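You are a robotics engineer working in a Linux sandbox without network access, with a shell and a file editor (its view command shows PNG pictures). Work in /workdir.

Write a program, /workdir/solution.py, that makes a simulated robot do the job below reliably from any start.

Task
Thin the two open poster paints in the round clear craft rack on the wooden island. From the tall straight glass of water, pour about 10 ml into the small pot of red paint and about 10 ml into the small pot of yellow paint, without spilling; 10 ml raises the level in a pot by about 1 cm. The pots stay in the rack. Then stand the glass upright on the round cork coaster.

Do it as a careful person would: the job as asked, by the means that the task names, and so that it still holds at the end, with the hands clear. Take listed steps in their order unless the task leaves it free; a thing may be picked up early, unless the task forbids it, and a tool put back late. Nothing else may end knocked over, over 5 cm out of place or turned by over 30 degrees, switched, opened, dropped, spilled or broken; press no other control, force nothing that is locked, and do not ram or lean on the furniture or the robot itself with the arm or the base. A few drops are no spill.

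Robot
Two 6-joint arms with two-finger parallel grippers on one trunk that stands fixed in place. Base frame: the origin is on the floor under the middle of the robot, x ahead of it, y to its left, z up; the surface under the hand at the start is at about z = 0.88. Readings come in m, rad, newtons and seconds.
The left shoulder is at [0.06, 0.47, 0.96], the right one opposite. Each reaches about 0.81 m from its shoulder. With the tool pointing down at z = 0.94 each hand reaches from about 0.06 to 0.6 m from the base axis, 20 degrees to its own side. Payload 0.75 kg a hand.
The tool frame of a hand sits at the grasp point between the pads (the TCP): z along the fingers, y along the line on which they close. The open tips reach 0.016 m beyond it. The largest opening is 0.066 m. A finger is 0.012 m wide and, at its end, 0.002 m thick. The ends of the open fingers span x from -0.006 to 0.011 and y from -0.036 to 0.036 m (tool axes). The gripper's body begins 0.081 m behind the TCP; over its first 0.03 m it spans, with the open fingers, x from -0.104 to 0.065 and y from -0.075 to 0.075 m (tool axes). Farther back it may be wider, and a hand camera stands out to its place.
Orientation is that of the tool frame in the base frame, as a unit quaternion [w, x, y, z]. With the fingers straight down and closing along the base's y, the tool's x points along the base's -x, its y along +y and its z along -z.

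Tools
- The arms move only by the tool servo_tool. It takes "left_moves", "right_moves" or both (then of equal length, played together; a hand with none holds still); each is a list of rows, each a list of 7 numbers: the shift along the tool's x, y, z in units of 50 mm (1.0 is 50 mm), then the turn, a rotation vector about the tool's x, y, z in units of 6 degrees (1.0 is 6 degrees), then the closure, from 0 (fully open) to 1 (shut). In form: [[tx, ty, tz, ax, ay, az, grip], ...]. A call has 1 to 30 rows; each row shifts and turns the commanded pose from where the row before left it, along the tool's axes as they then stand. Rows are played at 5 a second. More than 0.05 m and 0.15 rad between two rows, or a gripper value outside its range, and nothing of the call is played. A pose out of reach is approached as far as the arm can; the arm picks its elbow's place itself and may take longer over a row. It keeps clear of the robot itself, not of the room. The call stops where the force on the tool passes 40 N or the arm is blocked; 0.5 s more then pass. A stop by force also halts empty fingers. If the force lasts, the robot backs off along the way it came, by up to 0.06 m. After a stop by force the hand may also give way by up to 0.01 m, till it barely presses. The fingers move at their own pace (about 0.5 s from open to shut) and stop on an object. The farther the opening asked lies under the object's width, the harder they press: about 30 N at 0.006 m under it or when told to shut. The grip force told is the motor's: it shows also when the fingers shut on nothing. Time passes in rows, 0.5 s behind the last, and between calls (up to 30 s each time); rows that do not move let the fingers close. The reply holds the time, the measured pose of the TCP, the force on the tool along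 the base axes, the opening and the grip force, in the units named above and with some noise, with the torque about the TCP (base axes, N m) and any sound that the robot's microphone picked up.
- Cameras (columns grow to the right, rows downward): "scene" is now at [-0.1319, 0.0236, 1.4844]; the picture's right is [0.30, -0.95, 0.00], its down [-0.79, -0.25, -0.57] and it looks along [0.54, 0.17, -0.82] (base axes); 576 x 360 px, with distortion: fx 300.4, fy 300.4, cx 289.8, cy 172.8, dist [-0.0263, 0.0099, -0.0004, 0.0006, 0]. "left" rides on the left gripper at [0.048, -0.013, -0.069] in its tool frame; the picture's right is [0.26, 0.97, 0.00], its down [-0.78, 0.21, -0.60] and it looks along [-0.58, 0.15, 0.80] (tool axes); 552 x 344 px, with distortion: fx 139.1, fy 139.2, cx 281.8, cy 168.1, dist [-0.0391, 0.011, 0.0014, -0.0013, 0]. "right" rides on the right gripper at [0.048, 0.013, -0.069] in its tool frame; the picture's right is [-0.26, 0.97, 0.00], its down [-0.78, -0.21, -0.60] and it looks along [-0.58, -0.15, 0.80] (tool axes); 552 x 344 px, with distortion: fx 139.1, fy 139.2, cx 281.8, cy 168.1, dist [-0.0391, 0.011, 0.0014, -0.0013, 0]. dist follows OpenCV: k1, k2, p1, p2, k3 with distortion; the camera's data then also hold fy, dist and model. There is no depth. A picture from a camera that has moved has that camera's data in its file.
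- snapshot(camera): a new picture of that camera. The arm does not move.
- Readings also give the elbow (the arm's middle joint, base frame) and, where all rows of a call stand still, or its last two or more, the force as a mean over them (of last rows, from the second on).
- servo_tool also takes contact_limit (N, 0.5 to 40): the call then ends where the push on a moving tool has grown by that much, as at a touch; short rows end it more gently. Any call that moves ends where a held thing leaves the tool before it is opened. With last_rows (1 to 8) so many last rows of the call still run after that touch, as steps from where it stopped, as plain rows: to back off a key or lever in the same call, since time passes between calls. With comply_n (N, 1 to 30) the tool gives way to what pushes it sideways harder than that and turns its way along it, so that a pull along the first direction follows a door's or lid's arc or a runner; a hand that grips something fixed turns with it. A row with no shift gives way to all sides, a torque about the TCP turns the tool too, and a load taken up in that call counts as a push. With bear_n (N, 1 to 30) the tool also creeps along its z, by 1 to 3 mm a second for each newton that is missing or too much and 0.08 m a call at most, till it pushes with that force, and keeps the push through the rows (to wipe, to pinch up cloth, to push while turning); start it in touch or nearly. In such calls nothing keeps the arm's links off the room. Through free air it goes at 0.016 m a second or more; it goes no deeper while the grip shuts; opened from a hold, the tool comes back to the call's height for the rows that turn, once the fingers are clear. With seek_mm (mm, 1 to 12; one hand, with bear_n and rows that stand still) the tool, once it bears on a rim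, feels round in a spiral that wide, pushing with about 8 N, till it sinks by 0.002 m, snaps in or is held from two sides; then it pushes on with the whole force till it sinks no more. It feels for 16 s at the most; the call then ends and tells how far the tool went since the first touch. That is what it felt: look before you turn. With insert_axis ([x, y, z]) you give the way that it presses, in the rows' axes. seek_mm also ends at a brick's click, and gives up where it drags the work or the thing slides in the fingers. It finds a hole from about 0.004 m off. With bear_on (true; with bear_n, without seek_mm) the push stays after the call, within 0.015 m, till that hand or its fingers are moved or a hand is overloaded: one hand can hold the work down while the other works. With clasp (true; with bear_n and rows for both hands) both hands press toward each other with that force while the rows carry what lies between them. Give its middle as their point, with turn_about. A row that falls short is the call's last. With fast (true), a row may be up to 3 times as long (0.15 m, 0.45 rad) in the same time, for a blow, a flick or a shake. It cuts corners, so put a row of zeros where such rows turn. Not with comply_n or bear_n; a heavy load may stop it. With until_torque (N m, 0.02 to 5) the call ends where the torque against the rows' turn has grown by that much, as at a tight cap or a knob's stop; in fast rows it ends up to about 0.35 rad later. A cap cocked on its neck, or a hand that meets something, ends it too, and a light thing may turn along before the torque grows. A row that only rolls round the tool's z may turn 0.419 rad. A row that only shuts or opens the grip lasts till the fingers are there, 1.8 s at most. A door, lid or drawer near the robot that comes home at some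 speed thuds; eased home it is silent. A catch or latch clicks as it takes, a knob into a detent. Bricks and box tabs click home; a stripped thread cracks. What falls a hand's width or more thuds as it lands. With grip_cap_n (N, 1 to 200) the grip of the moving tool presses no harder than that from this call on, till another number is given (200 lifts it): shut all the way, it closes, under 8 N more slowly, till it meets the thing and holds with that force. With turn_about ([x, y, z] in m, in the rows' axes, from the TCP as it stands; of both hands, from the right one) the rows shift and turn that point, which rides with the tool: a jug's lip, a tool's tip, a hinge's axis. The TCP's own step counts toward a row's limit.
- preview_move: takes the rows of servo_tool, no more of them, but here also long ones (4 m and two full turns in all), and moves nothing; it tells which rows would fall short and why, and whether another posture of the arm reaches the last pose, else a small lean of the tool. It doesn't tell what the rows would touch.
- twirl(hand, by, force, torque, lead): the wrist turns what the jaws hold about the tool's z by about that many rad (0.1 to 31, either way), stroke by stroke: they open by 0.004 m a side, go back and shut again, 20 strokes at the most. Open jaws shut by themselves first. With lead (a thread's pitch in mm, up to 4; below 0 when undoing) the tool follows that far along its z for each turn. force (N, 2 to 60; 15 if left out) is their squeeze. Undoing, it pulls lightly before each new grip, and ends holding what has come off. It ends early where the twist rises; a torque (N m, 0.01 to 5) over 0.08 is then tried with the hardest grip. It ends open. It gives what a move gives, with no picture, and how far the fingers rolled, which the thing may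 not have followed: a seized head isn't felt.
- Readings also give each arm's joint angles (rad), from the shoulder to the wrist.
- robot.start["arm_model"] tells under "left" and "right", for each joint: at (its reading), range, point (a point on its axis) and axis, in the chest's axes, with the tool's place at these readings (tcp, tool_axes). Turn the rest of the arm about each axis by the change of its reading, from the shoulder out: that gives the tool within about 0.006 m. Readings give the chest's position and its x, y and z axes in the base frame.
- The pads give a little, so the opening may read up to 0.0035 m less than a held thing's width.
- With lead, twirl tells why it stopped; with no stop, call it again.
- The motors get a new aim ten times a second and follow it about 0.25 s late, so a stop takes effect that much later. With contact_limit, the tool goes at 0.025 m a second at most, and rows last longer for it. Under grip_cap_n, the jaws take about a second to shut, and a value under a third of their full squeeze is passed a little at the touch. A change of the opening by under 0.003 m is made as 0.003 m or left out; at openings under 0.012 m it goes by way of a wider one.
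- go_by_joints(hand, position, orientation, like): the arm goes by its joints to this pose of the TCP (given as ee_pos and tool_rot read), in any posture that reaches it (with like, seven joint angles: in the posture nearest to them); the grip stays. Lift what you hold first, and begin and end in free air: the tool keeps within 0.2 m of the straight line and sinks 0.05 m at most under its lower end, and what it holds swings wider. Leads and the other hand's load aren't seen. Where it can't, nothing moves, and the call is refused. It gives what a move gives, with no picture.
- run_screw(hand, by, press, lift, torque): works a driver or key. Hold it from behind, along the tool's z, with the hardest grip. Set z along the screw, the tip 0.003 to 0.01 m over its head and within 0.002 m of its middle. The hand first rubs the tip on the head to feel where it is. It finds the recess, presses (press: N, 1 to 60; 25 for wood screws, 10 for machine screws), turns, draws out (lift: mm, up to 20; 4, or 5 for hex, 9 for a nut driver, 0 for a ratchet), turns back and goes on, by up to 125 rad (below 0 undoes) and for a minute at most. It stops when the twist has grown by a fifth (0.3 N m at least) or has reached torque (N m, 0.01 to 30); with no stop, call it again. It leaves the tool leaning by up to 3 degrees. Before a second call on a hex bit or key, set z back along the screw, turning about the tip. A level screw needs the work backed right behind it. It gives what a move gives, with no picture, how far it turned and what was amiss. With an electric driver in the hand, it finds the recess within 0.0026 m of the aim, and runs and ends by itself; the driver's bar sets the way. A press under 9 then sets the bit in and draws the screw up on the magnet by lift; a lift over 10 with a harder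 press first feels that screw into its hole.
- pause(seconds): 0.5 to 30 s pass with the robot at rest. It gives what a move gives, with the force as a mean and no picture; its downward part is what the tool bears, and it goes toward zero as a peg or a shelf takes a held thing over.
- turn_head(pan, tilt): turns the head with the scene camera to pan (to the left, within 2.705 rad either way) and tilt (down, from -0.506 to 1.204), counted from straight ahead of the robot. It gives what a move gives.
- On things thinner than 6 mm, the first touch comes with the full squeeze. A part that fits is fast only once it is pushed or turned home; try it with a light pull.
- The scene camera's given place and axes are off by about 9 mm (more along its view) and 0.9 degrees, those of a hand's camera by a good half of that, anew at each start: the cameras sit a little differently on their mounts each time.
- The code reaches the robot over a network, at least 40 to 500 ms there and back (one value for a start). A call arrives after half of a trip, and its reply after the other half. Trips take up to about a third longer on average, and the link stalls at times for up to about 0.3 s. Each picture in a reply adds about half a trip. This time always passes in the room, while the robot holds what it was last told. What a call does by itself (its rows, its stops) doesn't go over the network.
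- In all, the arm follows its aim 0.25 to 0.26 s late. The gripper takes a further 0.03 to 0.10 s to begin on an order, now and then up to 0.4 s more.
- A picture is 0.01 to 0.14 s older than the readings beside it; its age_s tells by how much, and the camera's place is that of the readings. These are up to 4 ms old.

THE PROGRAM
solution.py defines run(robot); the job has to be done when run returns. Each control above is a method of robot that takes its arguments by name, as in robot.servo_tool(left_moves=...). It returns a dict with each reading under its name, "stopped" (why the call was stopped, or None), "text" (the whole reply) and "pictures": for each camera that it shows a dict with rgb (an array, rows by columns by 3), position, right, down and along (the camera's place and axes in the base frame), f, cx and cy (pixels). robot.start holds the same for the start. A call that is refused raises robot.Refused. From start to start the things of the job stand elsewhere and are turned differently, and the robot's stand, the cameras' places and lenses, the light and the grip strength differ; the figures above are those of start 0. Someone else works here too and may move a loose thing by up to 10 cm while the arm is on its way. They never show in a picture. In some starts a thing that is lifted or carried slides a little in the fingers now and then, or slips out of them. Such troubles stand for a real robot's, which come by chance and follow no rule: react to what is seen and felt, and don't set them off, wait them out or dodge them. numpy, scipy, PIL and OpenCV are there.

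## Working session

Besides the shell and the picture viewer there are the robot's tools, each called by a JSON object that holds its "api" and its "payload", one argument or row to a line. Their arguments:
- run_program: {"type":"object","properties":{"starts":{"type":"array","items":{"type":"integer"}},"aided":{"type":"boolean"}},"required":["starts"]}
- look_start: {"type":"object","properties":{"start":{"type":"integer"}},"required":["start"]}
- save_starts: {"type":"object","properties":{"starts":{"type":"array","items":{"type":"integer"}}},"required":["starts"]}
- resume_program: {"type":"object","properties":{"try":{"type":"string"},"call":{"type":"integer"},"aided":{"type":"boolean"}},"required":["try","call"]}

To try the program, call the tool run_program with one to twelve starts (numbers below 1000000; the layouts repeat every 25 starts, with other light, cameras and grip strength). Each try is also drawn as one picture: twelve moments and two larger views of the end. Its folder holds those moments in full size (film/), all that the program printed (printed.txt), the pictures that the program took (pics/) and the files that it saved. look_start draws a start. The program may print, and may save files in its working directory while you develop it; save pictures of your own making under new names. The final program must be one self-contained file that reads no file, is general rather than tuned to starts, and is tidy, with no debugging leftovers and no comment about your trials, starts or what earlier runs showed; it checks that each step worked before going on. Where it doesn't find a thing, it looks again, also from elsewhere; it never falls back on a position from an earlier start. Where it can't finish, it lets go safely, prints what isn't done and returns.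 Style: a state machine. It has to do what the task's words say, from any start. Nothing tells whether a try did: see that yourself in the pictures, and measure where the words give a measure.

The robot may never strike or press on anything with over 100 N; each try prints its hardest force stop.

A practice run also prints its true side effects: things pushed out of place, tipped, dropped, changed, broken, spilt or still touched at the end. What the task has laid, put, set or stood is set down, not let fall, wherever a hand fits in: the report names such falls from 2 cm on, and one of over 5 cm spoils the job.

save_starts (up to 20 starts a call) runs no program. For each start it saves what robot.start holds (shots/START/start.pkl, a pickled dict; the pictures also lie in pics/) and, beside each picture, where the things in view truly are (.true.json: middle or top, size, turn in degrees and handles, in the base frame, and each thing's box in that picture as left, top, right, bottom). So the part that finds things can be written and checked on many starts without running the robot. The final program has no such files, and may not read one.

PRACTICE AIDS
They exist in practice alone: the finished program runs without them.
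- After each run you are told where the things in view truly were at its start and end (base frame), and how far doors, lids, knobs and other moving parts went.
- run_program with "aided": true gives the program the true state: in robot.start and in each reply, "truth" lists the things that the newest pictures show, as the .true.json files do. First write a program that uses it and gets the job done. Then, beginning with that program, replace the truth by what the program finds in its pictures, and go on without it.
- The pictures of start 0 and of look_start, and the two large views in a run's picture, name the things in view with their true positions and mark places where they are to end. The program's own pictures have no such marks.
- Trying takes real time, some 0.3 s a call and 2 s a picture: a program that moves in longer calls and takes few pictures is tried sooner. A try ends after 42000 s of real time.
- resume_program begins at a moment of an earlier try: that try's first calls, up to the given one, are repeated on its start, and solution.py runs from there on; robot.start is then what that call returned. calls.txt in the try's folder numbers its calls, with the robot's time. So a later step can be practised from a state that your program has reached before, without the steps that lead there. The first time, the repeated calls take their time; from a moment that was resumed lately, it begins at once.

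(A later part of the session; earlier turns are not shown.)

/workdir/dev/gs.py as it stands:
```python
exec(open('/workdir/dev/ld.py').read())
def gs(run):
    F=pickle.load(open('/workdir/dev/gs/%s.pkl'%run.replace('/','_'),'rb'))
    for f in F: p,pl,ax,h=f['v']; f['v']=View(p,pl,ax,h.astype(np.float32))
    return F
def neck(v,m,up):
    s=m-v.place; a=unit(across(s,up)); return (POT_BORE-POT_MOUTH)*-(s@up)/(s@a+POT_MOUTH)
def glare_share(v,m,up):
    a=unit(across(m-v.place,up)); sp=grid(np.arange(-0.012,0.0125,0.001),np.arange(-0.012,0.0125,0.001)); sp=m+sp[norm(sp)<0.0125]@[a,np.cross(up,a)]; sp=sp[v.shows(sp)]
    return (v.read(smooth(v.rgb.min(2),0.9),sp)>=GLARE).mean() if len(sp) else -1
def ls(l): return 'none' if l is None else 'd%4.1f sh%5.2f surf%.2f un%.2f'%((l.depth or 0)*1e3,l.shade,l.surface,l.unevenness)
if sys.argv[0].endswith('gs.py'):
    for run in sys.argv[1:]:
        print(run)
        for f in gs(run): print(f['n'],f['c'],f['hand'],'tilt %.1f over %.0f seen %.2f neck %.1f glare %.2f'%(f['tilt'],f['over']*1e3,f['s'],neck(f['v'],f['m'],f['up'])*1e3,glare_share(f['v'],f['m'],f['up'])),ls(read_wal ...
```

```bash
cd /workdir/dev; cat hook.py; tail -60 ../runs/033_start141/solution.py | head -22; grep -l "_CFG" *.py *.txt; cat ../runs/033_start141/printed.txt; grep cycle ../runs/033_start141/say.txt | head -20
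```

```text
# ---- dev hook
import pickle, time, traceback
np.set_printoptions(precision=3, suppress=True, linewidth=220)
_LOG = []; _T0 = time.time(); _now = [0]
def note(*a):
    a = [round(float(x), 3) if isinstance(x, (float, np.floating)) else x for x in a]
    _LOG.append(("note", a))
    with open("say.txt", "a") as f: print("%6.1f %4.0f #%d" % (_now[0], time.time() - _T0, len(_LOG)), *a, file=f)
class _Proxy:
    def __init__(s, r): s._r = r; s.start = r.start; s.Refused = r.Refused; _LOG.append(("start", r.start))
    def __getattr__(s, n):
        def call(**k):
            rep = getattr(s._r, n)(**k); _now[0] = rep.get("t", _now[0]); _LOG.append((n, k, rep)); return rep
        return call
_look = Arm.look
def _look2(self):
    v = _look(self); _LOG.append(("view", self.hand, v.place, v.axes, self.q.copy())); return v
Arm.look = _look2
def run(robot):
    try: Job(_Proxy(robot)).run()
    except Exception:
        note(traceback.format_exc()); print(traceback.format_exc()[-400:])
    pickle.dump([e if e[0] != "note" else ("note", [x if not isinstance(x, tuple) else tuple(x) for x in e[1]]) for e in _LOG], open("log.pkl", "wb"))
def _look2(self):
    v = _look(self); _LOG.append(("view", self.hand, v.place, v.axes, self.q.copy())); return v
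Arm.look = _look2
def run(robot):
    try: Job(_Proxy(robot)).run()
    except Exception:
        note(traceback.format_exc()); print(traceback.format_exc()[-400:])
    pickle.dump([e if e[0] != "note" else ("note", [x if not isinstance(x, tuple) else tuple(x) for x in e[1]]) for e in _LOG], open("log.pkl", "wb"))


# ---- practice experiment: dose the pots in _POTS, then tip the rest out so that the spill report measures it
_init = Job.__init__
def _init2(self, robot):
    _init(self, robot); self.to_thin = list(_POTS)
Job.__init__ = _init2
_choose = Job.choose
def _choose2(self):
    state = _choose(self)
    return self.dump if self.hold is not None and not self.to_thin else state
Job.choose = _choose2
def _dump(self):
    arm = self.arm
mkexp.py
pe.py
experiment 141 yellow False 10.0
aim: the glass slid in the fingers
The yellow paint has got about 10.5 ml.
tilt 122
  78.8  172 #145 cycle yellow 70.5 10.822 0.0 0.793 0.0 75.25 65.756 [ 0.305 -0.379 -0.424]
  81.1  204 #154 cycle yellow 72.3 11.033 0.098 0.806 0.011 76.021 65.861 [ 0.31  -0.2   -0.239]
  83.7  298 #163 cycle yellow 74.1 10.806 0.107 0.793 0.02 76.749 66.315 [ 0.283 -0.217 -0.354]
  86.6  412 #172 cycle yellow 75.9 9.937 0.483 0.796 0.624 74.836 66.062 [ 0.144 -0.188 -0.061]
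  89.5  530 #181 cycle yellow 76.771 9.517 0.609 0.761 1.399 74.788 66.54 [ 0.326 -0.373  0.301]
  92.6  655 #190 cycle yellow 77.558 9.143 0.69 0.736 2.104 75.074 66.5 [ 0.124 -0.187  0.751]
  95.5  853 #199 cycle yellow 78.179 7.445 0.659 0.69 3.682 75.054 66.435 [ 0.507 -0.246  0.747]
  98.8 1062 #208 cycle yellow 78.727 7.267 0.77 0.703 4.62 75.209 66.224 [ 0.505 -0.153  0.929]
 102.1 1278 #217 cycle yellow 79.053 6.481 0.891 0.596 5.724 75.358 66.619 [0.397 0.102 1.499]
 105.5 1480 #226 cycle yellow 79.618 6.106 0.98 0.584 6.512 75.724 66.135 [0.67  0.131 1.658]
 109.0 1709 #235 cycle yellow 80.018 4.564 0.967 0.049 7.863 75.719 66.351 [ 0.629 -0.51   1.431]
 112.6 1852 #244 cycle yellow 80.518 0.0 1.256 0.034 10.464 75.548 66.143 [ 0.582 -0.566  1.026]
```

```bash
cd /workdir; cmp solution.py dev/solution_068.py && echo same; wc solution.py; ls dev | head -100; cat dev/src/45_dose.py
```

```text
same
 1797 11657 90919 solution.py
an14.py
an14b.py
b1.py
b2.py
b3.py
band.py
band2.py
baretest.py
before_wrap.py
build.py
co1.py
co2.py
co3.py
co4.py
coframes.pkl
contact.py
cotest.py
crop.py
ctest.py
ctest2.py
ctest3.py
ctest4.py
cyc.py
dk.py
drops.pkl
drops.py
dry.py
dry2.py
dsim.py
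dsim2.py
dsim3.py
dsim4.py
dsim5.py
dsim6.py
dsim7.py
dsim8.py
dump.py
e1.py
e10.py
e11.py
e12.py
e13.py
e16.py
e16b.py
e16c.py
e16d.py
e2.py
e3.py
e4.py
e5.py
e6.py
e7.py
e8.py
e9.py
edge.py
em.pkl
em.py
em2.pkl
em2.py
emv.py
emv2.py
ev.py
explore.py
far.py
farx.py
fin.py
fing.py
fing2.py
fitg.py
fitp.py
force.py
force2.py
fov.py
fr14.pkl
fr14b.pkl
g2.py
gcv.py
gdbg.py
gfalse.py
gfit.py
gl1.py
gl2.py
gl3.py
glare.py
gry.py
gs
gs.py
gset.py
gsheet.py
gtest.py
gtune.py
gv.py
gv2.py
gw.py
hl.py
hl2.py
holds.py
hook.py
hs.py
hv.py
# ---------------------------------------------------------------- dosing, in millilitres and millimetres

DOSE, MOST_DOSE, ENOUGH, ENOUGH_UNSEEN, TOO_MUCH = 10.0, 11.0, 8.8, 8.0, 13.5
LEAST_PORTION, MOST_PORTION = 0.8, 3.0
ML_PER_MM, TILT_PER_ML = 1.05, 0.14 * DEG
REST_TILT, LAST_PEAK = 66.5 * DEG, 86 * DEG
STEP_WHEN_DRY, STEP_WHEN_HIDDEN = 1.8 * DEG, 0.6 * DEG
GUESSES = 8000


def bell(x, width):
    return np.exp(-0.5 * (x / width) ** 2) / (2.5 * width)


def edge_fit(depth, room, spread, lost_at):
    """How well a reading of the dark band's end fits a liquid that stands `room` under the mouth.

    Once the pot's neck hides the liquid's edge a false one shows, and from a room of `lost_at` on none at all.
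    """
    lost = np.interp(room, [lost_at - 1, lost_at + 1], [0.85, 0.005])
    if depth is None:
        return lost
    true, false = bell(1e3 * depth - room, spread), bell(1e3 * depth - np.maximum(room + 1.5, 4.4), 1.4)
    return (1 - lost) * (true + np.interp(room, [2.5, 5.5], [0.95, 0.05]) * (false - true)) + 0.003


class Dose:
    """How much water a pot has got, and how far to tip the glass for the next portion.

    A trickle scatters in drops, so the water goes in short gushes: the glass is tipped to a peak
    and straight back. A gush grows with how far the peak lies beyond the tilt at which the glass
    begins to run. That tilt is unknown, and the pot's neck hides the last third of the rise, so
    many guesses are carried along and those that fit the pictures are kept (a particle filter).
    """

    def __init__(self, dry):
        self.dry, self.peak, self.rng = dry, 70.5 * DEG, np.random.default_rng(0)
        self.span = 2.7 * DEG * np.exp(self.noise(0.3))
        self.onset = (78 + self.noise(3.2)) * DEG - self.span
        self.shade_gone_at = 11.9 + self.noise(0.7)
        self.amounts, self.level = np.zeros(GUESSES), dry

    def noise(self, width):
        return width * self.rng.normal(size=GUESSES)

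    def given(self):
        return self.amounts.mean()

    def enough(self):
        """A level that has risen out of sight is near the brim, so less is risked then."""
        return self.given() > (ENOUGH if self.level.depth else ENOUGH_UNSEEN)

    def right(self):
        return self.enough() and self.given() < TOO_MUCH

    def over(self):
        return self.enough() or self.peak > LAST_PEAK

    def portions(self, peak):
        """What a peak gives, by each of the guesses and with the scatter from one gush to the next."""
        beyond = np.maximum(peak + self.noise(0.3 * DEG) - self.onset - TILT_PER_ML * self.amounts, 0)
        return 2.3 * (beyond / self.span) ** 1.8 * np.exp(self.noise(0.2))

    def unsettle(self, angle):
        """The glass has been moved, so its tilt is known less well than before."""
        self.onset = self.onset + self.noise(angle)

    def read(self, level):
        """Keeps the guesses that fit a reading.

        Clouded water hides the wall up to the level. Clear water looks lighter than the bare paint
        did, a thin layer of it reads too high, and the wall shows through it and pales only by degrees.
        """
        amounts, dry, self.level = self.amounts, self.dry, level
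        room = 1e3 * dry.depth - amounts / ML_PER_MM
        bent = np.interp(amounts, [0, 0.3, 5], [0, -0.35, 0.3])
        seen_through = (0.07 + 0.9 * dry.shade) * np.clip((self.shade_gone_at - amounts) / 7, 0, 1)
        clear = edge_fit(level.depth, room + bent, np.where(amounts < 0.1, 0.3, 0.6), -1.0)
        clear = clear * (bell(level.shade - seen_through, 0.035 + 0.07 * seen_through) + 0.05)
        clouded = edge_fit(level.depth, room - 0.2, 0.5, 2.5)
        clouded = clouded * (bell(level.shade - 0.075 * np.maximum(room - 3, 0), 0.04) + 0.05)
        clearness = np.interp(level.surface - dry.surface + 2 * level.unevenness, [0.12, 0.22], [0.01, 0.99])
        fit = clouded + clearness * (clear - clouded)
        kept = self.rng.choice(GUESSES, GUESSES, p=fit / fit.sum())
        self.span, self.onset, self.shade_gone_at, self.amounts = (
            guesses[kept] for guesses in (self.span, self.onset, self.shade_gone_at, amounts))

    def next_peak(self):
        """The greatest tilt that is unlikely to overfill the pot. Each gush loses a few drops, so none is made tiny."""
        wanted = min(DOSE - self.given(), MOST_PORTION)
        highest = self.peak + np.interp(self.given(), [0.5, 6], [STEP_WHEN_DRY, STEP_WHEN_HIDDEN])
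        for peak in np.arange(highest, REST_TILT + DEG, -0.1 * DEG):
            portions = self.portions(peak)
            safe = np.percentile(self.amounts + portions, 95) < MOST_DOSE
            if portions.mean() < (wanted if safe else LEAST_PORTION):
                break
        return peak

    def tip(self, peak):
        """Counts the gush of a peak, and returns the tilts that make it, one for each row."""
        self.peak = peak
        self.unsettle(np.where(self.rng.random(GUESSES) < 0.04, 1.2, 0.2) * DEG)
        self.amounts = self.amounts + self.portions(peak)
        return np.r_[np.arange(peak, REST_TILT, -2.1 * DEG)[::-1], np.arange(peak, REST_TILT, -6 * DEG), REST_TILT]
```

```bash
cd /workdir/dev; cat gry.py; cat rpl.py; cat mkexp.py; cat build.py; cat sub.py
```

```text
import sys; b=sys.argv[1:]; sys.argv=['x']
exec(open('/workdir/dev/rect.py').read())
def grey(f):
    view,mouth,up=f['v'],f['m'],f['up']
    rgb=smooth(view.rgb,0.5); image=(rgb.max(2)-rgb.min(2))/(rgb.max(2)+10); sight=mouth-view.place
    ahead, angles = unit(across(sight, up)), np.linspace(-0.5, 0.5, 21)[:, None]
    under_neck = (POT_BORE - POT_MOUTH) * -(sight @ up) / (sight @ ahead + POT_MOUTH)
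    depths = np.arange(under_neck - 0.0005, 0.016, 0.0001)
    wall = mouth + POT_BORE * (np.cos(angles) * ahead + np.sin(angles) * np.cross(up, ahead))
    wall = wall[:, None] - depths[:, None] * up
    wall = wall[view.shows(wall[:, len(depths) // 3])]
    if len(wall)<7: return None
    p=np.percentile(view.read(image,wall),50,axis=0)
    low=p[-20:].mean(); ends=depths[p>(p.max()+low)/2]
    return low,p.max(),ends[-1]*1e3,under_neck*1e3
ims=[]; lows=[]
for run in runs(*b):
    for c,G in gauge(run).items():
        s='';n=0
        for f in G:
            g=grey(f); l=read_wall(f['v'],f['m'],f['up'])
            if not g or not l: continue
            lows.append(g[0]); d=(l.depth or 0)*1e3
            if g[0]<0.42: n+=1; s+=' [%.1f/%02d>%.1f x%.1f %.2f-%.2f%s]'%(d,100*l.shade,g[2],g[2]-g[3],g[0],g[1],'' if l.surface-L0.surface+2*l.unevenness<0.12 else ' CLEAR'); ims.append((g[2]-g[3],rect(f,240,'%s x%.1f'%(run,g[2]-g[3]))))
            elif d<9: s+=' %.1f/%02d'%(d,100*l.shade)
            if d>8 and g[0]>0.42 and not s: L0=l
        if n: print(run,c[0],'T',TRUE.get(run.replace('/','_start')),s)
print(np.histogram(lows,np.arange(0,1.01,0.05))[0])
ims.sort(key=lambda x:x[0]); tile([i for x,i in ims if x<3.4][:56],8)
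import sys; b=sys.argv[1:]; sys.argv=['x']
exec(open('/workdir/dev/gl3.py').read())
for run in runs(*b):
    txt=open('/workdir/runs/'+run.replace('/','_start')+'/printed.txt').read()
    for c,G in gauge(run).items():
        g=re.search(c+r' paint has got about ([\d.]+)',txt)
        top=np.median([f['tilt'] for f in G[-3:]]); G=[f for f in G if f['tilt']>top-2.5]
        L=[l for l in (read_wall(f['v'],f['m'],f['up']) for f in G) if l and not l.dazzling]
        if not L or (L[0].depth or 0)<0.008 or all(l.depth for l in L): continue
        d=Dose(L[0]); d.read(L[0]); s=''
        for l in L[1:]:
            d.tip(d.next_peak()); d.read(l)
            cl=l.surface-L[0].surface+2*l.unevenness<0.17
            if d.given()>3: s+=' %.1f/%02d%s=%.1f'%((l.depth or 0)*1e3,100*l.shade,'c' if cl else '',d.given())
        print(run,c[0],'est',g and g.group(1),'T',TRUE.get(run.replace('/','_start')),'dry %.1f'%(L[0].depth*1e3),s)
# mkexp.py "141:y!,143:r8.5,..." : per-start experiment settings, keyed by the start's first readings
import sys,pickle,glob
cfg={}
for item in sys.argv[1].split(','):
    s,c=item.split(':'); f=sorted(glob.glob('/workdir/runs/*_start%s/log.pkl'%s))[-1]
    st=pickle.load(open(f,'rb'))[0][1]; key=list(st['pictures']['scene']['position'])+[st['pictures']['scene']['f']/100]
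    cfg[int(s)]=([float(k) for k in key],{'r':'red','y':'yellow'}[c[0]],c.endswith('!'),float(c[1:].strip('!') or 0))
open('pe.py','w').write('_CFG = %r\n'%cfg+'''
def _init3(self, robot):
    global DOSE
    _init(self, robot); p = robot.start["pictures"]["scene"]; key = np.r_[p["position"], p["f"] / 100]
    s = min(_CFG, key=lambda s: norm(key - _CFG[s][0])); _, colour, self._over, dose = _CFG[s]
    self.to_thin = [colour]; DOSE = dose or DOSE; print("experiment", s, colour, self._over, DOSE)
Job.__init__ = _init3
_rise = Job.rise
def _rise2(self):
    dose = self.to_thin and self.doses.get(self.to_thin[0])
    if self._over and dose and dose.over():
        self._over = False
        for more in (0.6, 1.0, 1.4):
            peak = dose.peak + more * DEG
            tilts = np.r_[np.arange(peak, REST_TILT, -2.1 * DEG)[::-1], np.arange(peak, REST_TILT, -6 * DEG), REST_TILT]
            self.arm.roll(roll_for(self.hold, self.arm.aimed_axes(), tilts, self.pot_up))
            self.arm.look(); note("extra", more)
    _rise(self)
Job.rise = _rise2
_aside = Job.hold_aside
def _dump2(self):
    def aside():
        _aside(self)
        if self.arm.hand == "left":
            self.arm.travel([np.r_[-1.65, self.arm.q[1:]]], 0.7)
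    self.hold_aside = aside
    _dump(self)
Job.dump = _dump2
''')
import sys,glob,re
mode=sys.argv[1]
s=''.join(open(f).read() for f in sorted(glob.glob('/workdir/dev/src/*.py')))
s=s.replace('POUR_STATE\n',open('/workdir/dev/pour_dry.txt' if mode=='dry' else '/workdir/dev/pour_wet.txt').read())
if mode=='final': s=re.sub(r'^ *note\(.*\n','',s,flags=re.M)
else: s+=open('/workdir/dev/hook.py').read()
for f in sys.argv[2:]: s+=open(f).read()
open('/workdir/solution.py','w').write(s); compile(s,'solution.py','exec'); print(s.count('\n'),'lines')
def sub(f,a,b,n=1):
    f='/workdir/dev/src/'+f if not f.startswith('/') else f
    s=open(f).read(); assert s.count(a)>=1,(f,a); assert n==0 or s.count(a)==n,(f,a,s.count(a)); open(f,'w').write(s.replace(a,b))
def cut(f,start,end,new):
    f='/workdir/dev/src/'+f if not f.startswith('/') else f
    s=open(f).read(); i=s.index(start); j=s.index(end,i+1) if end else len(s); open(f,'w').write(s[:i]+new+s[j:])
B,K,V,C,P,A,J='10_base.py','20_kin.py','30_vision.py','32_close.py','40_plan.py','50_arm.py','60_job.py'
```

```bash
cd /workdir/dev; grep -n "def read_wall" -B25 -A60 src/32_close.py; cat pour_wet.txt
```

```text
250-    def pose(x):
251-        return mouth + x[:3] * 1e-3, unit(up + np.r_[x[3:] * 1e-2, 0])
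252-
253-    def misses(x):
254-        return ((view.project(pot_outline(view.place, *pose(x))[0]) - seen) * n).sum(1)
255-
256-    x = np.zeros(5)
257-    for width in (4, 2.5, 2):
258-        points, uv, n, weight = outline(*pose(x))
259-        seen, strength = edges_along(light, uv, n, width)
260-        seen[outer], strength[outer] = edges_along(-paint, uv[outer], n[outer], width)
261-        seen[near], strength[near] = edges_along(3 * light, uv[near], n[near], width + 1, either_way=True)
262-        weight = weight * (strength > 0.11) * view.shows(points, width)
263-        x = least_squares(lambda x: np.r_[misses(x) * weight / 0.4, x[2] / 6, x[3:] / 3], x, loss="soft_l1").x
264-    return (*pose(x), (weight @ (np.abs(misses(x)) < 1)) / (view.shows(points).sum() + 12))
265-
266-
267-GLARE, DAZZLE = 110, 150  # How bright in all three colours a lamp's reflection is at its fringe and within it.
268-
269-Level = namedtuple("Level", "depth shade surface unevenness dazzling")
270-Level.__doc__ = """What shows in a pot: how far under the mouth the dark band of the far wall ends, if there is one,
271-how much darker that wall is than the liquid's surface, how light and how uneven the surface is,
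272-and whether a lamp's reflection covers too much of it to trust all that."""
273-
274-
275:def read_wall(view, mouth, up):
276-    """The level in a pot, or None if its far wall is hidden."""
277-    image, sight = smooth(np.log(view.rgb.sum(2) + 40.0), 0.4), mouth - view.place
278-    ahead, angles = unit(across(sight, up)), np.linspace(-0.5, 0.5, 21)[:, None]
279-    under_neck = (POT_BORE - POT_MOUTH) * -(sight @ up) / (sight @ ahead + POT_MOUTH)
280-    depths = np.arange(under_neck - 0.0005, 0.016, 0.0001)
281-    wall = mouth + POT_BORE * (np.cos(angles) * ahead + np.sin(angles) * np.cross(up, ahead))
282-    wall = wall[:, None] - depths[:, None] * up
283-    wall = wall[view.shows(wall[:, len(depths) // 3])]
284-    spots = grid(np.arange(-0.012, 0.0055, 0.001), np.arange(-0.012, 0.0125, 0.001))
285-    spots = mouth + spots[norm(spots) < 0.0125] @ [ahead, np.cross(up, ahead)]
286-    if len(wall) < 7 or view.shows(spots).mean() < 0.3:
287-        return None
288-    spots = spots[view.shows(spots)]
289-    white = view.read(smooth(view.rgb.min(2), 0.9), spots)
290-    spots = spots[white < GLARE] if (white < GLARE).mean() > 0.15 else spots
291-    light = np.percentile(view.read(image, wall), 30, axis=0)
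292-    ends = depths[light - np.minimum.accumulate(light) > 0.12]
293-    dim, surface = np.percentile(view.read(smooth(image, 0.9), spots), [4, 50])
294-    shade = surface - light[depths > 0.003].mean()
295-    banded = len(ends) and (ends[0] > under_neck + 0.0005 or shade > 0.05)
296-    return Level(ends[0] if banded else None, shade, surface, surface - dim, (white > DAZZLE).mean() > 0.35)
297-
298-
    def read_level(self):
        """With the glass rolled back, reads how much water the pot has got and decides whether it needs more.

        A partly hidden pot shows its direction far better than its distance, so its known height is kept.
        """
        colour, hold, up = self.to_thin[0], self.hold, self.pot_up
        dose = self.doses.get(colour)
        view = self.past_glass(self.check_hold())
        if not slid(hold, self.hold):
            self.hold = hold
        elif dose:
            dose.unsettle(DEG)
        mouth, _, seen = fit_pot(view, colour, self.mouth, up)
        note("gauge", mouth * 1e3, self.pot_up[:2] / DEG, seen)
        level, sight = read_wall(view, mouth, up), unit(mouth - view.place)
        self.mouth = mouth + sight * ((self.mouth - mouth) @ up) / (sight @ up)
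        if seen < POT_KEPT or level is None or dose is None and (level.depth or 0) < 0.007:
            raise Trouble(f"the level in the {colour} pot does not show")
        if level.dazzling:
            self.dazzling_sights.append(sight)
            raise Trouble(f"a lamp's reflection hides the level in the {colour} pot")
        dose = self.doses.setdefault(colour, Dose(level))
        dose.read(level)
        note("cycle", colour, dose.peak / DEG, (level.depth or 0) * 1e3, dose.amounts.std(), level.shade, dose.given(), dose.onset.mean() / DEG, tilt_of(self.hold, self.arm.axes, self.pot_up) / DEG, self.lip_miss(self.mouth) * 1e3)
        if dose.over():
            self.rise()
            return self.choose
        return self.pour

    def pour(self):
        """Tips one portion into the pot, first bringing the lip back over it if the arm sagged or the glass slid."""
        arm, colour = self.arm, self.to_thin[0]
        dose = self.doses[colour]
        for last in (False, False, False, True):
            miss = self.lip_miss(self.mouth)
            if norm(miss) > 0.01 or not fit_to_pour(self.hold):
                raise Trouble(f"the lip is no longer over the {colour} pot")
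            if last or norm(miss[:2]) < 0.003 and -0.003 < miss[2] < 0.004:
                break
            arm.settle(arm.place - miss, arm.axes, tries=2)
            arm.relax()
            dose.unsettle(0.5 * DEG)
        arm.roll(roll_for(self.hold, arm.aimed_axes(), dose.tip(dose.next_peak()), self.pot_up))
        return self.read_level
```

```bash
cd /workdir/dev; cat gl3.py; cat rect.py; cat gset.py; ls gs | head -300 | tr '\n' ' '; cat truthml.py
```

```text
exec(open('/workdir/dev/gs.py').read())
import re,os
exec(open('truthml.py').read())
def runs(*pre): return [f[3:-4].replace('_','/') for p in pre for f in sorted(glob.glob('gs/%s*.pkl'%p))]
def gauge(run):
    F=gs(run); out={}
    for f in F:
        if f['tilt']>63.6 and f['over']<0.036: out.setdefault(f['c'],[]).append(f)
    return out
if sys.argv[0].endswith('gl3.py'):
  for run in runs(*sys.argv[1:]):
    txt=open('/workdir/runs/'+run.replace('/','_start')+'/printed.txt').read()
    for c,G in gauge(run).items():
        g=re.search(c+r' paint has got about ([\d.]+)',txt); L=[read_wall(f['v'],f['m'],f['up']) for f in G]
        gl=[glare_share(f['v'],f['m'],f['up']) for f in G]
        print(run,c[0],g and g.group(1),'T',TRUE.get(run.replace('/','_start')),'neck %.1f gl %.2f/%.2f'%(neck(G[-1]['v'],G[-1]['m'],G[-1]['up'])*1e3,gl[0],max(gl)),' '.join('x' if l is None else '%.1f/%02d'%((l.depth or 0)*1e3,100*l.shade) for l in L[-6:]))
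# gauge frames, rectified about the pot's mouth
import sys; a=sys.argv[1:]; sys.argv=['x']
exec(open('/workdir/dev/gl3.py').read())
def rect(f,S,label=''):
    v=f['v']; m,up=f['m'],f['up']; ahead=unit(m-v.place); side=unit(np.cross(ahead,up)); vu=np.cross(side,ahead)
    side=side*(1 if f['hand']=='right' else -1); H=int(S*0.8)
    g=grid(np.linspace(0.018,-0.014,H),np.linspace(-0.02,0.02,S)); P=m+g[:,:1]*vu+g[:,1:]*side
    uv=v.project(P).reshape(H,S,2).astype(np.float32)
    im=cv2.remap(np.ascontiguousarray(v.rgb[...,::-1]).astype(np.uint8),uv[...,0],uv[...,1],cv2.INTER_CUBIC)
    for X in circle(m,up,POT_MOUTH,24)[0]:
        d=X-v.place; Y=v.place+d*((m-v.place)@ahead)/(d@ahead)-m
        cv2.circle(im,(int((Y@side+0.02)/0.04*S),int((0.018-Y@vu)/0.032*H)),1,(255,255,0),-1)
    cv2.putText(im,label,(3,14),0,0.5,(255,255,255),1); return im
if __name__=='__main__' and a:
    S=int(a[0]); ims=[]
    for spec in a[2:]:
        r,c,n0,n1=spec.split(':'); c={'r':'red','y':'yellow'}[c]
        for f in gs(r):
            if f['c']==c and int(n0)<=f['n']<=int(n1):
                l=read_wall(f['v'],f['m'],f['up']); ims.append(rect(f,S,'%s %d %s'%(r[4:],f['n'],'x' if l is None else '%.1f/%02d'%((l.depth or 0)*1e3,100*l.shade))))
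    tile(ims,int(a[1]))
# gauge frames of final-build tries, from the pictures alone
exec(open('/workdir/dev/rp.py').read())
import os
def one(run):
    f='/workdir/dev/gs/%s.pkl'%run.replace('/','_')
    if os.path.exists(f): return run,'have'
    r=Rec(run); hold=USUAL_HOLD; out=[]; m=None; prev=None
    for fn in r.files:
        n=int(fn.split('/')[-1].split('_')[0])
        if n==0: continue
        p,T,nv=r.nominal(fn)
        if not 45*DEG<tilt_of(USUAL_HOLD,T)<85*DEG or p[2]>TABLE+0.15: m=None; hold=USUAL_HOLD; continue
        v,hd,sc,p,T=r.get(n,hold)
        if sc<0.3: continue
        hold=hd; axes=tilted(hold,T,POUR_TILT); axis=axes@hold.axis
        lip=p+axes@hold.rim-GLASS_RADIUS*unit(across(UP,axis))
        if m is None or s<0.25:
            g=at_height(lip+LIP_BACK*unit(across(axis,UP)),POT_TOP); best=None
            for c in('red','yellow'):
                mm,ax,s=fit_pot(v,c,g,UP,0.025)
                if best is None or s>best[2]: best=(mm,ax,s,c)
            m,up,s,c=best; k=0
        m,ax,s=fit_pot(v,c,m,up,0.008 if k<3 else 0); k+=1
        if k<5: up=unit(up+0.5*(ax-up)); m,ax,s=fit_pot(v,c,m,up)
        v.hidden=v.hidden.astype(np.uint8)
        out.append(dict(n=n,c=c,v=(v.picture,v.place,v.axes,v.hidden),m=m,up=up,s=s,tilt=tilt_of(hold,T,up)/DEG,over=(lip-m)@up,hand=fn.split('_')[-1][:-4]))
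    pickle.dump(out,open(f,'wb')); return run,len(out)
if __name__=='__main__':
    os.makedirs('gs',exist_ok=True)
    from multiprocessing import Pool
    runs=[d.split('/')[-1].replace('_start','/') for p in sys.argv[1:] for d in sorted(glob.glob('/workdir/runs/%s*'%p))]
    for r in Pool(2).imap(one,runs): print(r,flush=True)
030_144.pkl 030_145.pkl 031_181.pkl 032_141.pkl 032_142.pkl 032_143.pkl 032_144.pkl 032_145.pkl 032_146.pkl 032_147.pkl 032_149.pkl 032_152.pkl 032_155.pkl 032_156.pkl 032_181.pkl 033_141.pkl 033_142.pkl 033_143.pkl 033_144.pkl 033_145.pkl 033_146.pkl 033_147.pkl 033_149.pkl 033_152.pkl 033_155.pkl 033_156.pkl 033_181.pkl 034_200.pkl 034_201.pkl 034_202.pkl 034_203.pkl 034_204.pkl 034_205.pkl 034_206.pkl 034_207.pkl 034_208.pkl 034_209.pkl 034_210.pkl 034_211.pkl 035_212.pkl 035_213.pkl 035_214.pkl 035_215.pkl 035_216.pkl 035_217.pkl 035_218.pkl 035_219.pkl 035_220.pkl 035_221.pkl 035_222.pkl 035_223.pkl 036_116.pkl 036_141.pkl 036_16.pkl 036_216.pkl 037_212.pkl 037_216.pkl 038_143.pkl 038_147.pkl 038_149.pkl 038_212.pkl 039_224.pkl 039_225.pkl 039_226.pkl 039_227.pkl 039_228.pkl 039_229.pkl 039_230.pkl 039_231.pkl 039_232.pkl 039_233.pkl 039_234.pkl 039_235.pkl 040_227.pkl 040_232.pkl 040_236.pkl 040_237.pkl 040_238.pkl 040_239.pkl 040_240.pkl 040_241.pkl 040_242.pkl 040_243.pkl 040_244.pkl 040_245.pkl 058_246.pkl 058_247.pkl 058_248.pkl 058_249.pkl 058_250.pkl 058_251.pkl 058_252.pkl 058_253.pkl 058_254.pkl 058_255.pkl 058_256.pkl 058_257.pkl 065_258.pkl 065_259.pkl 065_260.pkl 065_261.pkl 065_262.pkl 065_263.pkl 065_264.pkl 065_265.pkl 065_266.pkl 065_267.pkl 065_268.pkl 065_269.pkl 068_270.pkl 068_271.pkl 068_272.pkl 068_273.pkl 068_274.pkl 068_275.pkl 068_276.pkl 068_277.pkl 068_278.pkl 068_279.pkl 068_280.pkl 068_281.pkl FULL={141:87,142:108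,143:106,144:116,145:95,146:113,147:108,149:99,152:97,155:106,156:91,181:104}
REST={'030_start141':77,'030_start142':97,'030_start143':97,'030_start144':107,'030_start145':88,'030_start146':104,'030_start147':98,'030_start149':90,'030_start152':91,'030_start156':83,'030_start181':96}
REST.update({'031_start%d'%k:v for k,v in {141:73,142:94,143:92,144:102,146:99,147:96,149:85,152:86,155:95,156:79,181:90}.items()})
REST.update({'032_start%d'%k:v for k,v in {141:76,142:97,143:98,144:104,145:85,146:104,147:96,149:90,152:86,155:100,156:84,181:96}.items()})
TRUE={r:FULL[int(r[9:])]-v for r,v in REST.items()}

REST.update({'033_start%d'%k:v for k,v in {141:76,142:97,143:97,144:104,145:83,146:105,147:100,149:91,152:84,155:96,156:79,181:97}.items()})
TRUE={r:FULL[int(r[9:])]-v for r,v in REST.items()}
```

```bash
cd /workdir/dev; time python gry.py 03 04 05 06 2>&1 | cut -c1-330 | tail -120
```

```text
032/145 y T 10  7.9/65 6.5/52 4.9/30 [0.0/01>4.4 x1.9 0.17-0.61]
033/141 y T 11  7.7/69 7.3/69 6.6/60 6.1/58 [4.6/04>4.5 x1.5 0.30-0.78] [0.0/03>4.0 x1.0 0.30-0.64]
033/145 r T 12  7.3/77 7.7/80 [4.7/15>5.6 x2.5 0.19-0.71] [4.3/10>4.7 x1.6 0.19-0.68] [0.0/02>3.2 x0.1 0.19-0.47] 0.0/00 0.0/00
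033/146 y T 8  8.2/62 7.0/58 6.8/53 6.1/48 3.9/38 [5.7/07>5.4 x3.1 0.20-0.81]
033/152 y T 13  7.8/59 6.5/47 5.5/36 [0.0/00>3.5 x1.3 0.10-0.35]
034/200 y T None  8.3/59 [5.9/10>6.3 x4.1 0.14-0.82] [4.8/04>5.3 x3.1 0.14-0.80] [0.0/01>3.8 x1.6 0.15-0.64]
034/201 y T None  7.0/53 8.4/57 7.2/53 [6.4/13>6.6 x4.1 0.20-0.75] [5.5/04>5.7 x3.2 0.20-0.54] [5.4/06>5.5 x3.0 0.20-0.57]
034/204 y T None  [6.8/14>6.8 x4.5 0.24-0.79] [5.7/09>6.1 x3.8 0.24-0.77] [5.1/04>4.9 x2.6 0.25-0.68]
034/206 y T None  8.9/74 7.7/66 7.0/61 5.3/53 [5.4/07>5.0 x2.5 0.18-0.76] [0.0/04>3.9 x1.3 0.19-0.65]
034/208 r T None  8.1/74 5.0/53 [3.7/04>4.5 x2.1 0.15-0.65] [4.0/10>4.7 x2.3 0.15-0.66 CLEAR] 0.0/00
034/211 y T None  [8.5/23>9.3 x6.6 0.24-0.85] 4.4/08 3.4/00 0.0/00
035/212 r T None  8.5/87 8.0/83 [4.6/16>5.3 x2.1 0.20-0.72] [3.8/05>4.1 x0.9 0.20-0.57] [0.0/03>3.4 x0.2 0.20-0.40] [5.1/04>4.5 x1.3 0.20-0.45] 6.8/46 0.0/00 6.0/37 6.0/38 0.0/00
035/215 r T None  8.5/65 5.5/55 4.7/45 [4.1/04>3.8 x1.4 0.38-0.70] 0.0/02
035/216 y T None  [8.5/29>10.8 x8.9 0.10-0.87 CLEAR] [7.8/24>9.9 x8.0 0.11-0.85 CLEAR] [7.5/24>9.2 x7.3 0.11-0.86 CLEAR] [7.4/22>8.3 x6.4 0.11-0.83] [5.8/10>5.9 x4.0 0.11-0.79] [5.0/05>5.2 x3.3 0.12-0.75] [4.1/04>4.1 x2.2 0.13-0.71] [4.0/03>4.0 x2.0 0.13-0.69] [4.4/02>3.8 x1.8 0.13-0.64]
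035/218 y T None  [9.5/32>10.2 x7.2 0.07-0.83] 7.9/42 6.2/30 4.4/10 4.0/04
035/219 r T None  [10.2/55>10.6 x8.2 0.11-0.82 CLEAR] 7.7/67 7.0/65 [5.7/21>6.0 x3.6 0.14-0.81] [3.9/05>4.5 x2.1 0.14-0.69 CLEAR] [0.0/02>3.4 x1.0 0.40-0.64]
035/222 r T None  7.9/66 5.7/54 4.7/48 2.9/28 3.3/30 [5.5/06>5.6 x3.1 0.13-0.60]
035/222 y T None  7.0/54 6.2/46 [4.6/06>4.8 x2.4 0.13-0.72] [4.6/05>4.8 x2.3 0.14-0.73] 0.0/01 0.0/00 0.0/00
035/223 y T None  [7.6/25>9.4 x6.9 0.16-0.90] 8.3/67 8.5/62 7.6/61 7.0/52 [6.3/11>6.5 x4.0 0.18-0.73] [5.4/05>5.3 x2.8 0.17-0.75] [5.8/04>4.8 x2.3 0.27-0.75] [0.0/03>4.1 x1.6 0.35-0.69]
038/147 r T None  4.9/44 5.2/54 4.8/47 [4.6/12>5.3 x2.6 0.14-0.70] [4.6/10>4.9 x1.9 0.14-0.76] [0.0/03>3.6 x0.5 0.16-0.57 CLEAR] [0.0/02>3.5 x0.4 0.15-0.49 CLEAR]
039/224 y T None  4.5/19 [4.7/00>4.5 x1.8 0.21-0.66]
039/232 r T None  8.2/72 4.9/55 [3.6/07>5.3 x3.0 0.09-0.67 CLEAR] [3.5/08>5.3 x3.0 0.09-0.66 CLEAR] 0.0/01 0.0/00
039/232 y T None  [10.5/38>11.1 x8.9 0.10-0.85 CLEAR] 8.0/71 [6.5/16>6.8 x4.5 0.10-0.86] [4.7/04>5.2 x2.9 0.12-0.82] [5.1/08>5.3 x3.0 0.11-0.85]
039/233 r T None  [9.5/49>10.0 x7.4 0.10-0.82 CLEAR] 3.7/11
039/233 y T None  [7.6/21>8.2 x5.6 0.14-0.81] [6.4/12>7.0 x4.4 0.15-0.68] [5.1/05>5.5 x2.9 0.15-0.68]
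039/235 y T None  8.7/66 7.5/62 7.5/58 6.4/52 5.6/47 4.5/27 [5.0/03>4.9 x2.4 0.22-0.76]
040/232 r T None  8.8/72 [5.0/07>5.0 x2.7 0.09-0.62] [3.6/03>4.2 x1.9 0.09-0.60 CLEAR] 0.0/01
040/236 y T None  [9.1/26>10.1 x7.5 0.21-0.84] [7.6/17>9.0 x6.4 0.22-0.86] [7.4/19>8.0 x5.4 0.22-0.86] [7.1/16>7.6 x5.0 0.22-0.87] 3.3/03
040/237 r T None  8.2/81 8.2/84 7.7/82 [5.4/15>6.0 x3.0 0.11-0.61] [4.0/01>3.8 x0.8 0.11-0.46] [4.0/02>4.1 x1.1 0.15-0.45] 0.0/00
040/238 r T None  8.8/77 8.1/70 [4.1/10>5.4 x2.7 0.29-0.77] [3.4/02>3.6 x0.8 0.30-0.69] [3.4/02>3.6 x0.9 0.29-0.67]
040/238 y T None  [8.2/22>8.7 x6.3 0.24-0.87] [7.0/15>7.0 x4.6 0.26-0.85] [5.0/06>5.1 x2.7 0.26-0.85] [3.7/04>3.6 x1.2 0.26-0.76] [3.6/04>3.8 x1.4 0.26-0.77]
040/239 y T None  [9.3/31>10.3 x8.1 0.15-0.88] [7.5/19>8.5 x6.3 0.16-0.84] [7.2/19>7.5 x5.3 0.16-0.85] [5.6/05>5.8 x3.6 0.16-0.82]
040/242 y T None  [7.6/17>8.0 x4.9 0.17-0.88] [4.4/05>4.4 x1.3 0.18-0.77] 0.0/00
058/246 r T None  [7.4/32>8.3 x5.7 0.16-0.82] [4.4/08>5.4 x2.8 0.17-0.69] 3.6/27 0.0/01
058/246 y T None  6.8/63 [5.6/08>5.7 x3.0 0.20-0.73] [5.4/07>5.1 x2.4 0.20-0.81] 0.0/00
058/253 y T None  8.5/62 [6.6/11>6.9 x4.5 0.18-0.62] [5.0/06>5.6 x3.2 0.19-0.73]
058/254 y T None  [11.4/35>11.7 x9.0 0.18-0.87] 4.4/36
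058/255 y T None  [10.3/32>10.7 x8.6 0.19-0.84 CLEAR] 7.0/49 5.4/41 4.0/42 4.5/33
065/260 r T None  [6.5/02>6.5 x3.8 0.41-0.72] [6.1/15>6.7 x4.0 0.12-0.71] [4.1/12>6.1 x3.4 0.12-0.67] [5.1/04>5.2 x2.5 0.31-0.66] [4.5/06>4.4 x1.7 0.28-0.64] [3.5/03>3.5 x0.8 0.13-0.59] [0.0/02>3.4 x0.6 0.13-0.56]
065/260 y T None  [9.7/33>10.5 x7.6 0.09-0.85] 6.5/67 [5.3/04>4.7 x1.8 0.11-0.72] [4.8/05>4.3 x1.4 0.11-0.72] 6.1/39 0.0/01
065/263 y T None  6.5/58 5.4/45 5.3/39 [5.6/05>4.9 x2.4 0.19-0.76] [5.3/03>5.3 x2.8 0.19-0.80]
065/264 y T None  [11.2/37>12.1 x9.8 0.25-0.88 CLEAR] 8.1/72 [5.0/06>5.2 x2.8 0.27-0.87] 4.2/26
065/266 y T None  9.0/69 5.8/48 [5.4/00>4.4 x2.0 0.26-0.65]
065/267 y T None  7.9/61 7.3/56 7.4/53 6.6/51 5.5/40 [0.0/01>4.1 x1.7 0.19-0.63]
065/268 y T None  [10.2/37>10.9 x8.6 0.13-0.85 CLEAR] 8.3/74 5.0/47 3.3/10
065/269 r T None  [4.6/03>4.9 x2.0 0.18-0.62] [0.0/02>4.2 x1.4 0.19-0.57]
068/270 y T None  6.7/64 [5.6/14>6.1 x3.5 0.20-0.84] [5.3/13>5.6 x2.9 0.20-0.85] [4.5/09>5.2 x2.6 0.21-0.84]
068/271 r T None  [9.7/46>10.3 x7.2 0.10-0.84] 8.6/68 6.6/55 [5.6/05>4.5 x1.5 0.10-0.51] [5.9/07>5.6 x2.4 0.10-0.56] [5.7/08>5.8 x2.6 0.11-0.60] [4.8/07>4.5 x1.3 0.11-0.61] [0.0/04>4.0 x0.8 0.12-0.60] 0.0/02
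068/275 r T None  8.1/59 [6.0/22>6.4 x4.0 0.26-0.83] [3.7/01>3.5 x1.1 0.34-0.66] [0.0/01>3.5 x1.1 0.27-0.60]
068/276 y T None  [9.7/32>10.2 x7.9 0.13-0.85] 7.5/55 6.1/45 5.0/30 5.4/29 4.2/19
068/277 r T None  9.0/77 8.1/70 8.5/74 5.4/57 [4.8/06>5.1 x2.2 0.16-0.66] [4.5/06>4.8 x2.0 0.16-0.66] [4.2/05>4.6 x1.8 0.16-0.67] [0.0/02>4.3 x1.4 0.26-0.62]
068/279 y T None  [9.9/38>12.0 x9.8 0.10-0.82 CLEAR] 7.7/64 [3.7/04>3.9 x1.7 0.13-0.75] 3.4/22
068/280 y T None  [9.9/39>11.4 x9.0 0.05-0.85] 6.8/62 [5.4/05>5.7 x3.3 0.08-0.68] [4.8/06>5.0 x2.6 0.06-0.67]
068/281 y T None  8.8/68 [3.8/09>5.3 x2.9 0.13-0.81] [5.3/11>5.3 x2.8 0.13-0.83] 0.0/00
[  1  12  44  41  18  17   3   1   2   1   2   4   2  30 172 249 503 513 225  17]
real	1m3.061s
user	1m2.221s
sys	0m0.766s
```

```bash
cd /workdir/dev; python rect.py 320 6 068/271:r:192:214; python rpl.py 068 | cut -c1-300
```

```text
068/270 r est 9.0 T None dry 9.4  4.4/45=6.2 0.0/00c=8.9 4.3/53=7.8 4.4/53=7.4 0.0/00c=8.7
068/271 r est 9.0 T None dry 10.0  6.6/55=4.0 5.6/05c=6.8 5.9/07c=7.6 5.7/08c=6.9 4.8/07c=6.8 0.0/04c=8.5 0.0/02c=9.6
068/273 r est 9.5 T None dry 10.8  7.0/76=4.4 4.1/49=7.5 0.0/00c=9.6
068/275 r est 9.4 T None dry 10.5  6.0/22c=4.7 3.7/01c=7.6 0.0/01c=9.5
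068/276 r est 9.5 T None dry 10.8  4.5/05c=7.1 0.0/01c=9.5
068/277 r est 8.8 T None dry 9.9  5.4/57=5.0 4.8/06c=6.9 4.5/06c=7.5 4.2/05c=7.0 0.0/02c=8.8
068/281 y est 10.0 T None dry 11.2  3.8/09c=7.3 5.3/11c=7.9 0.0/00c=9.8
```

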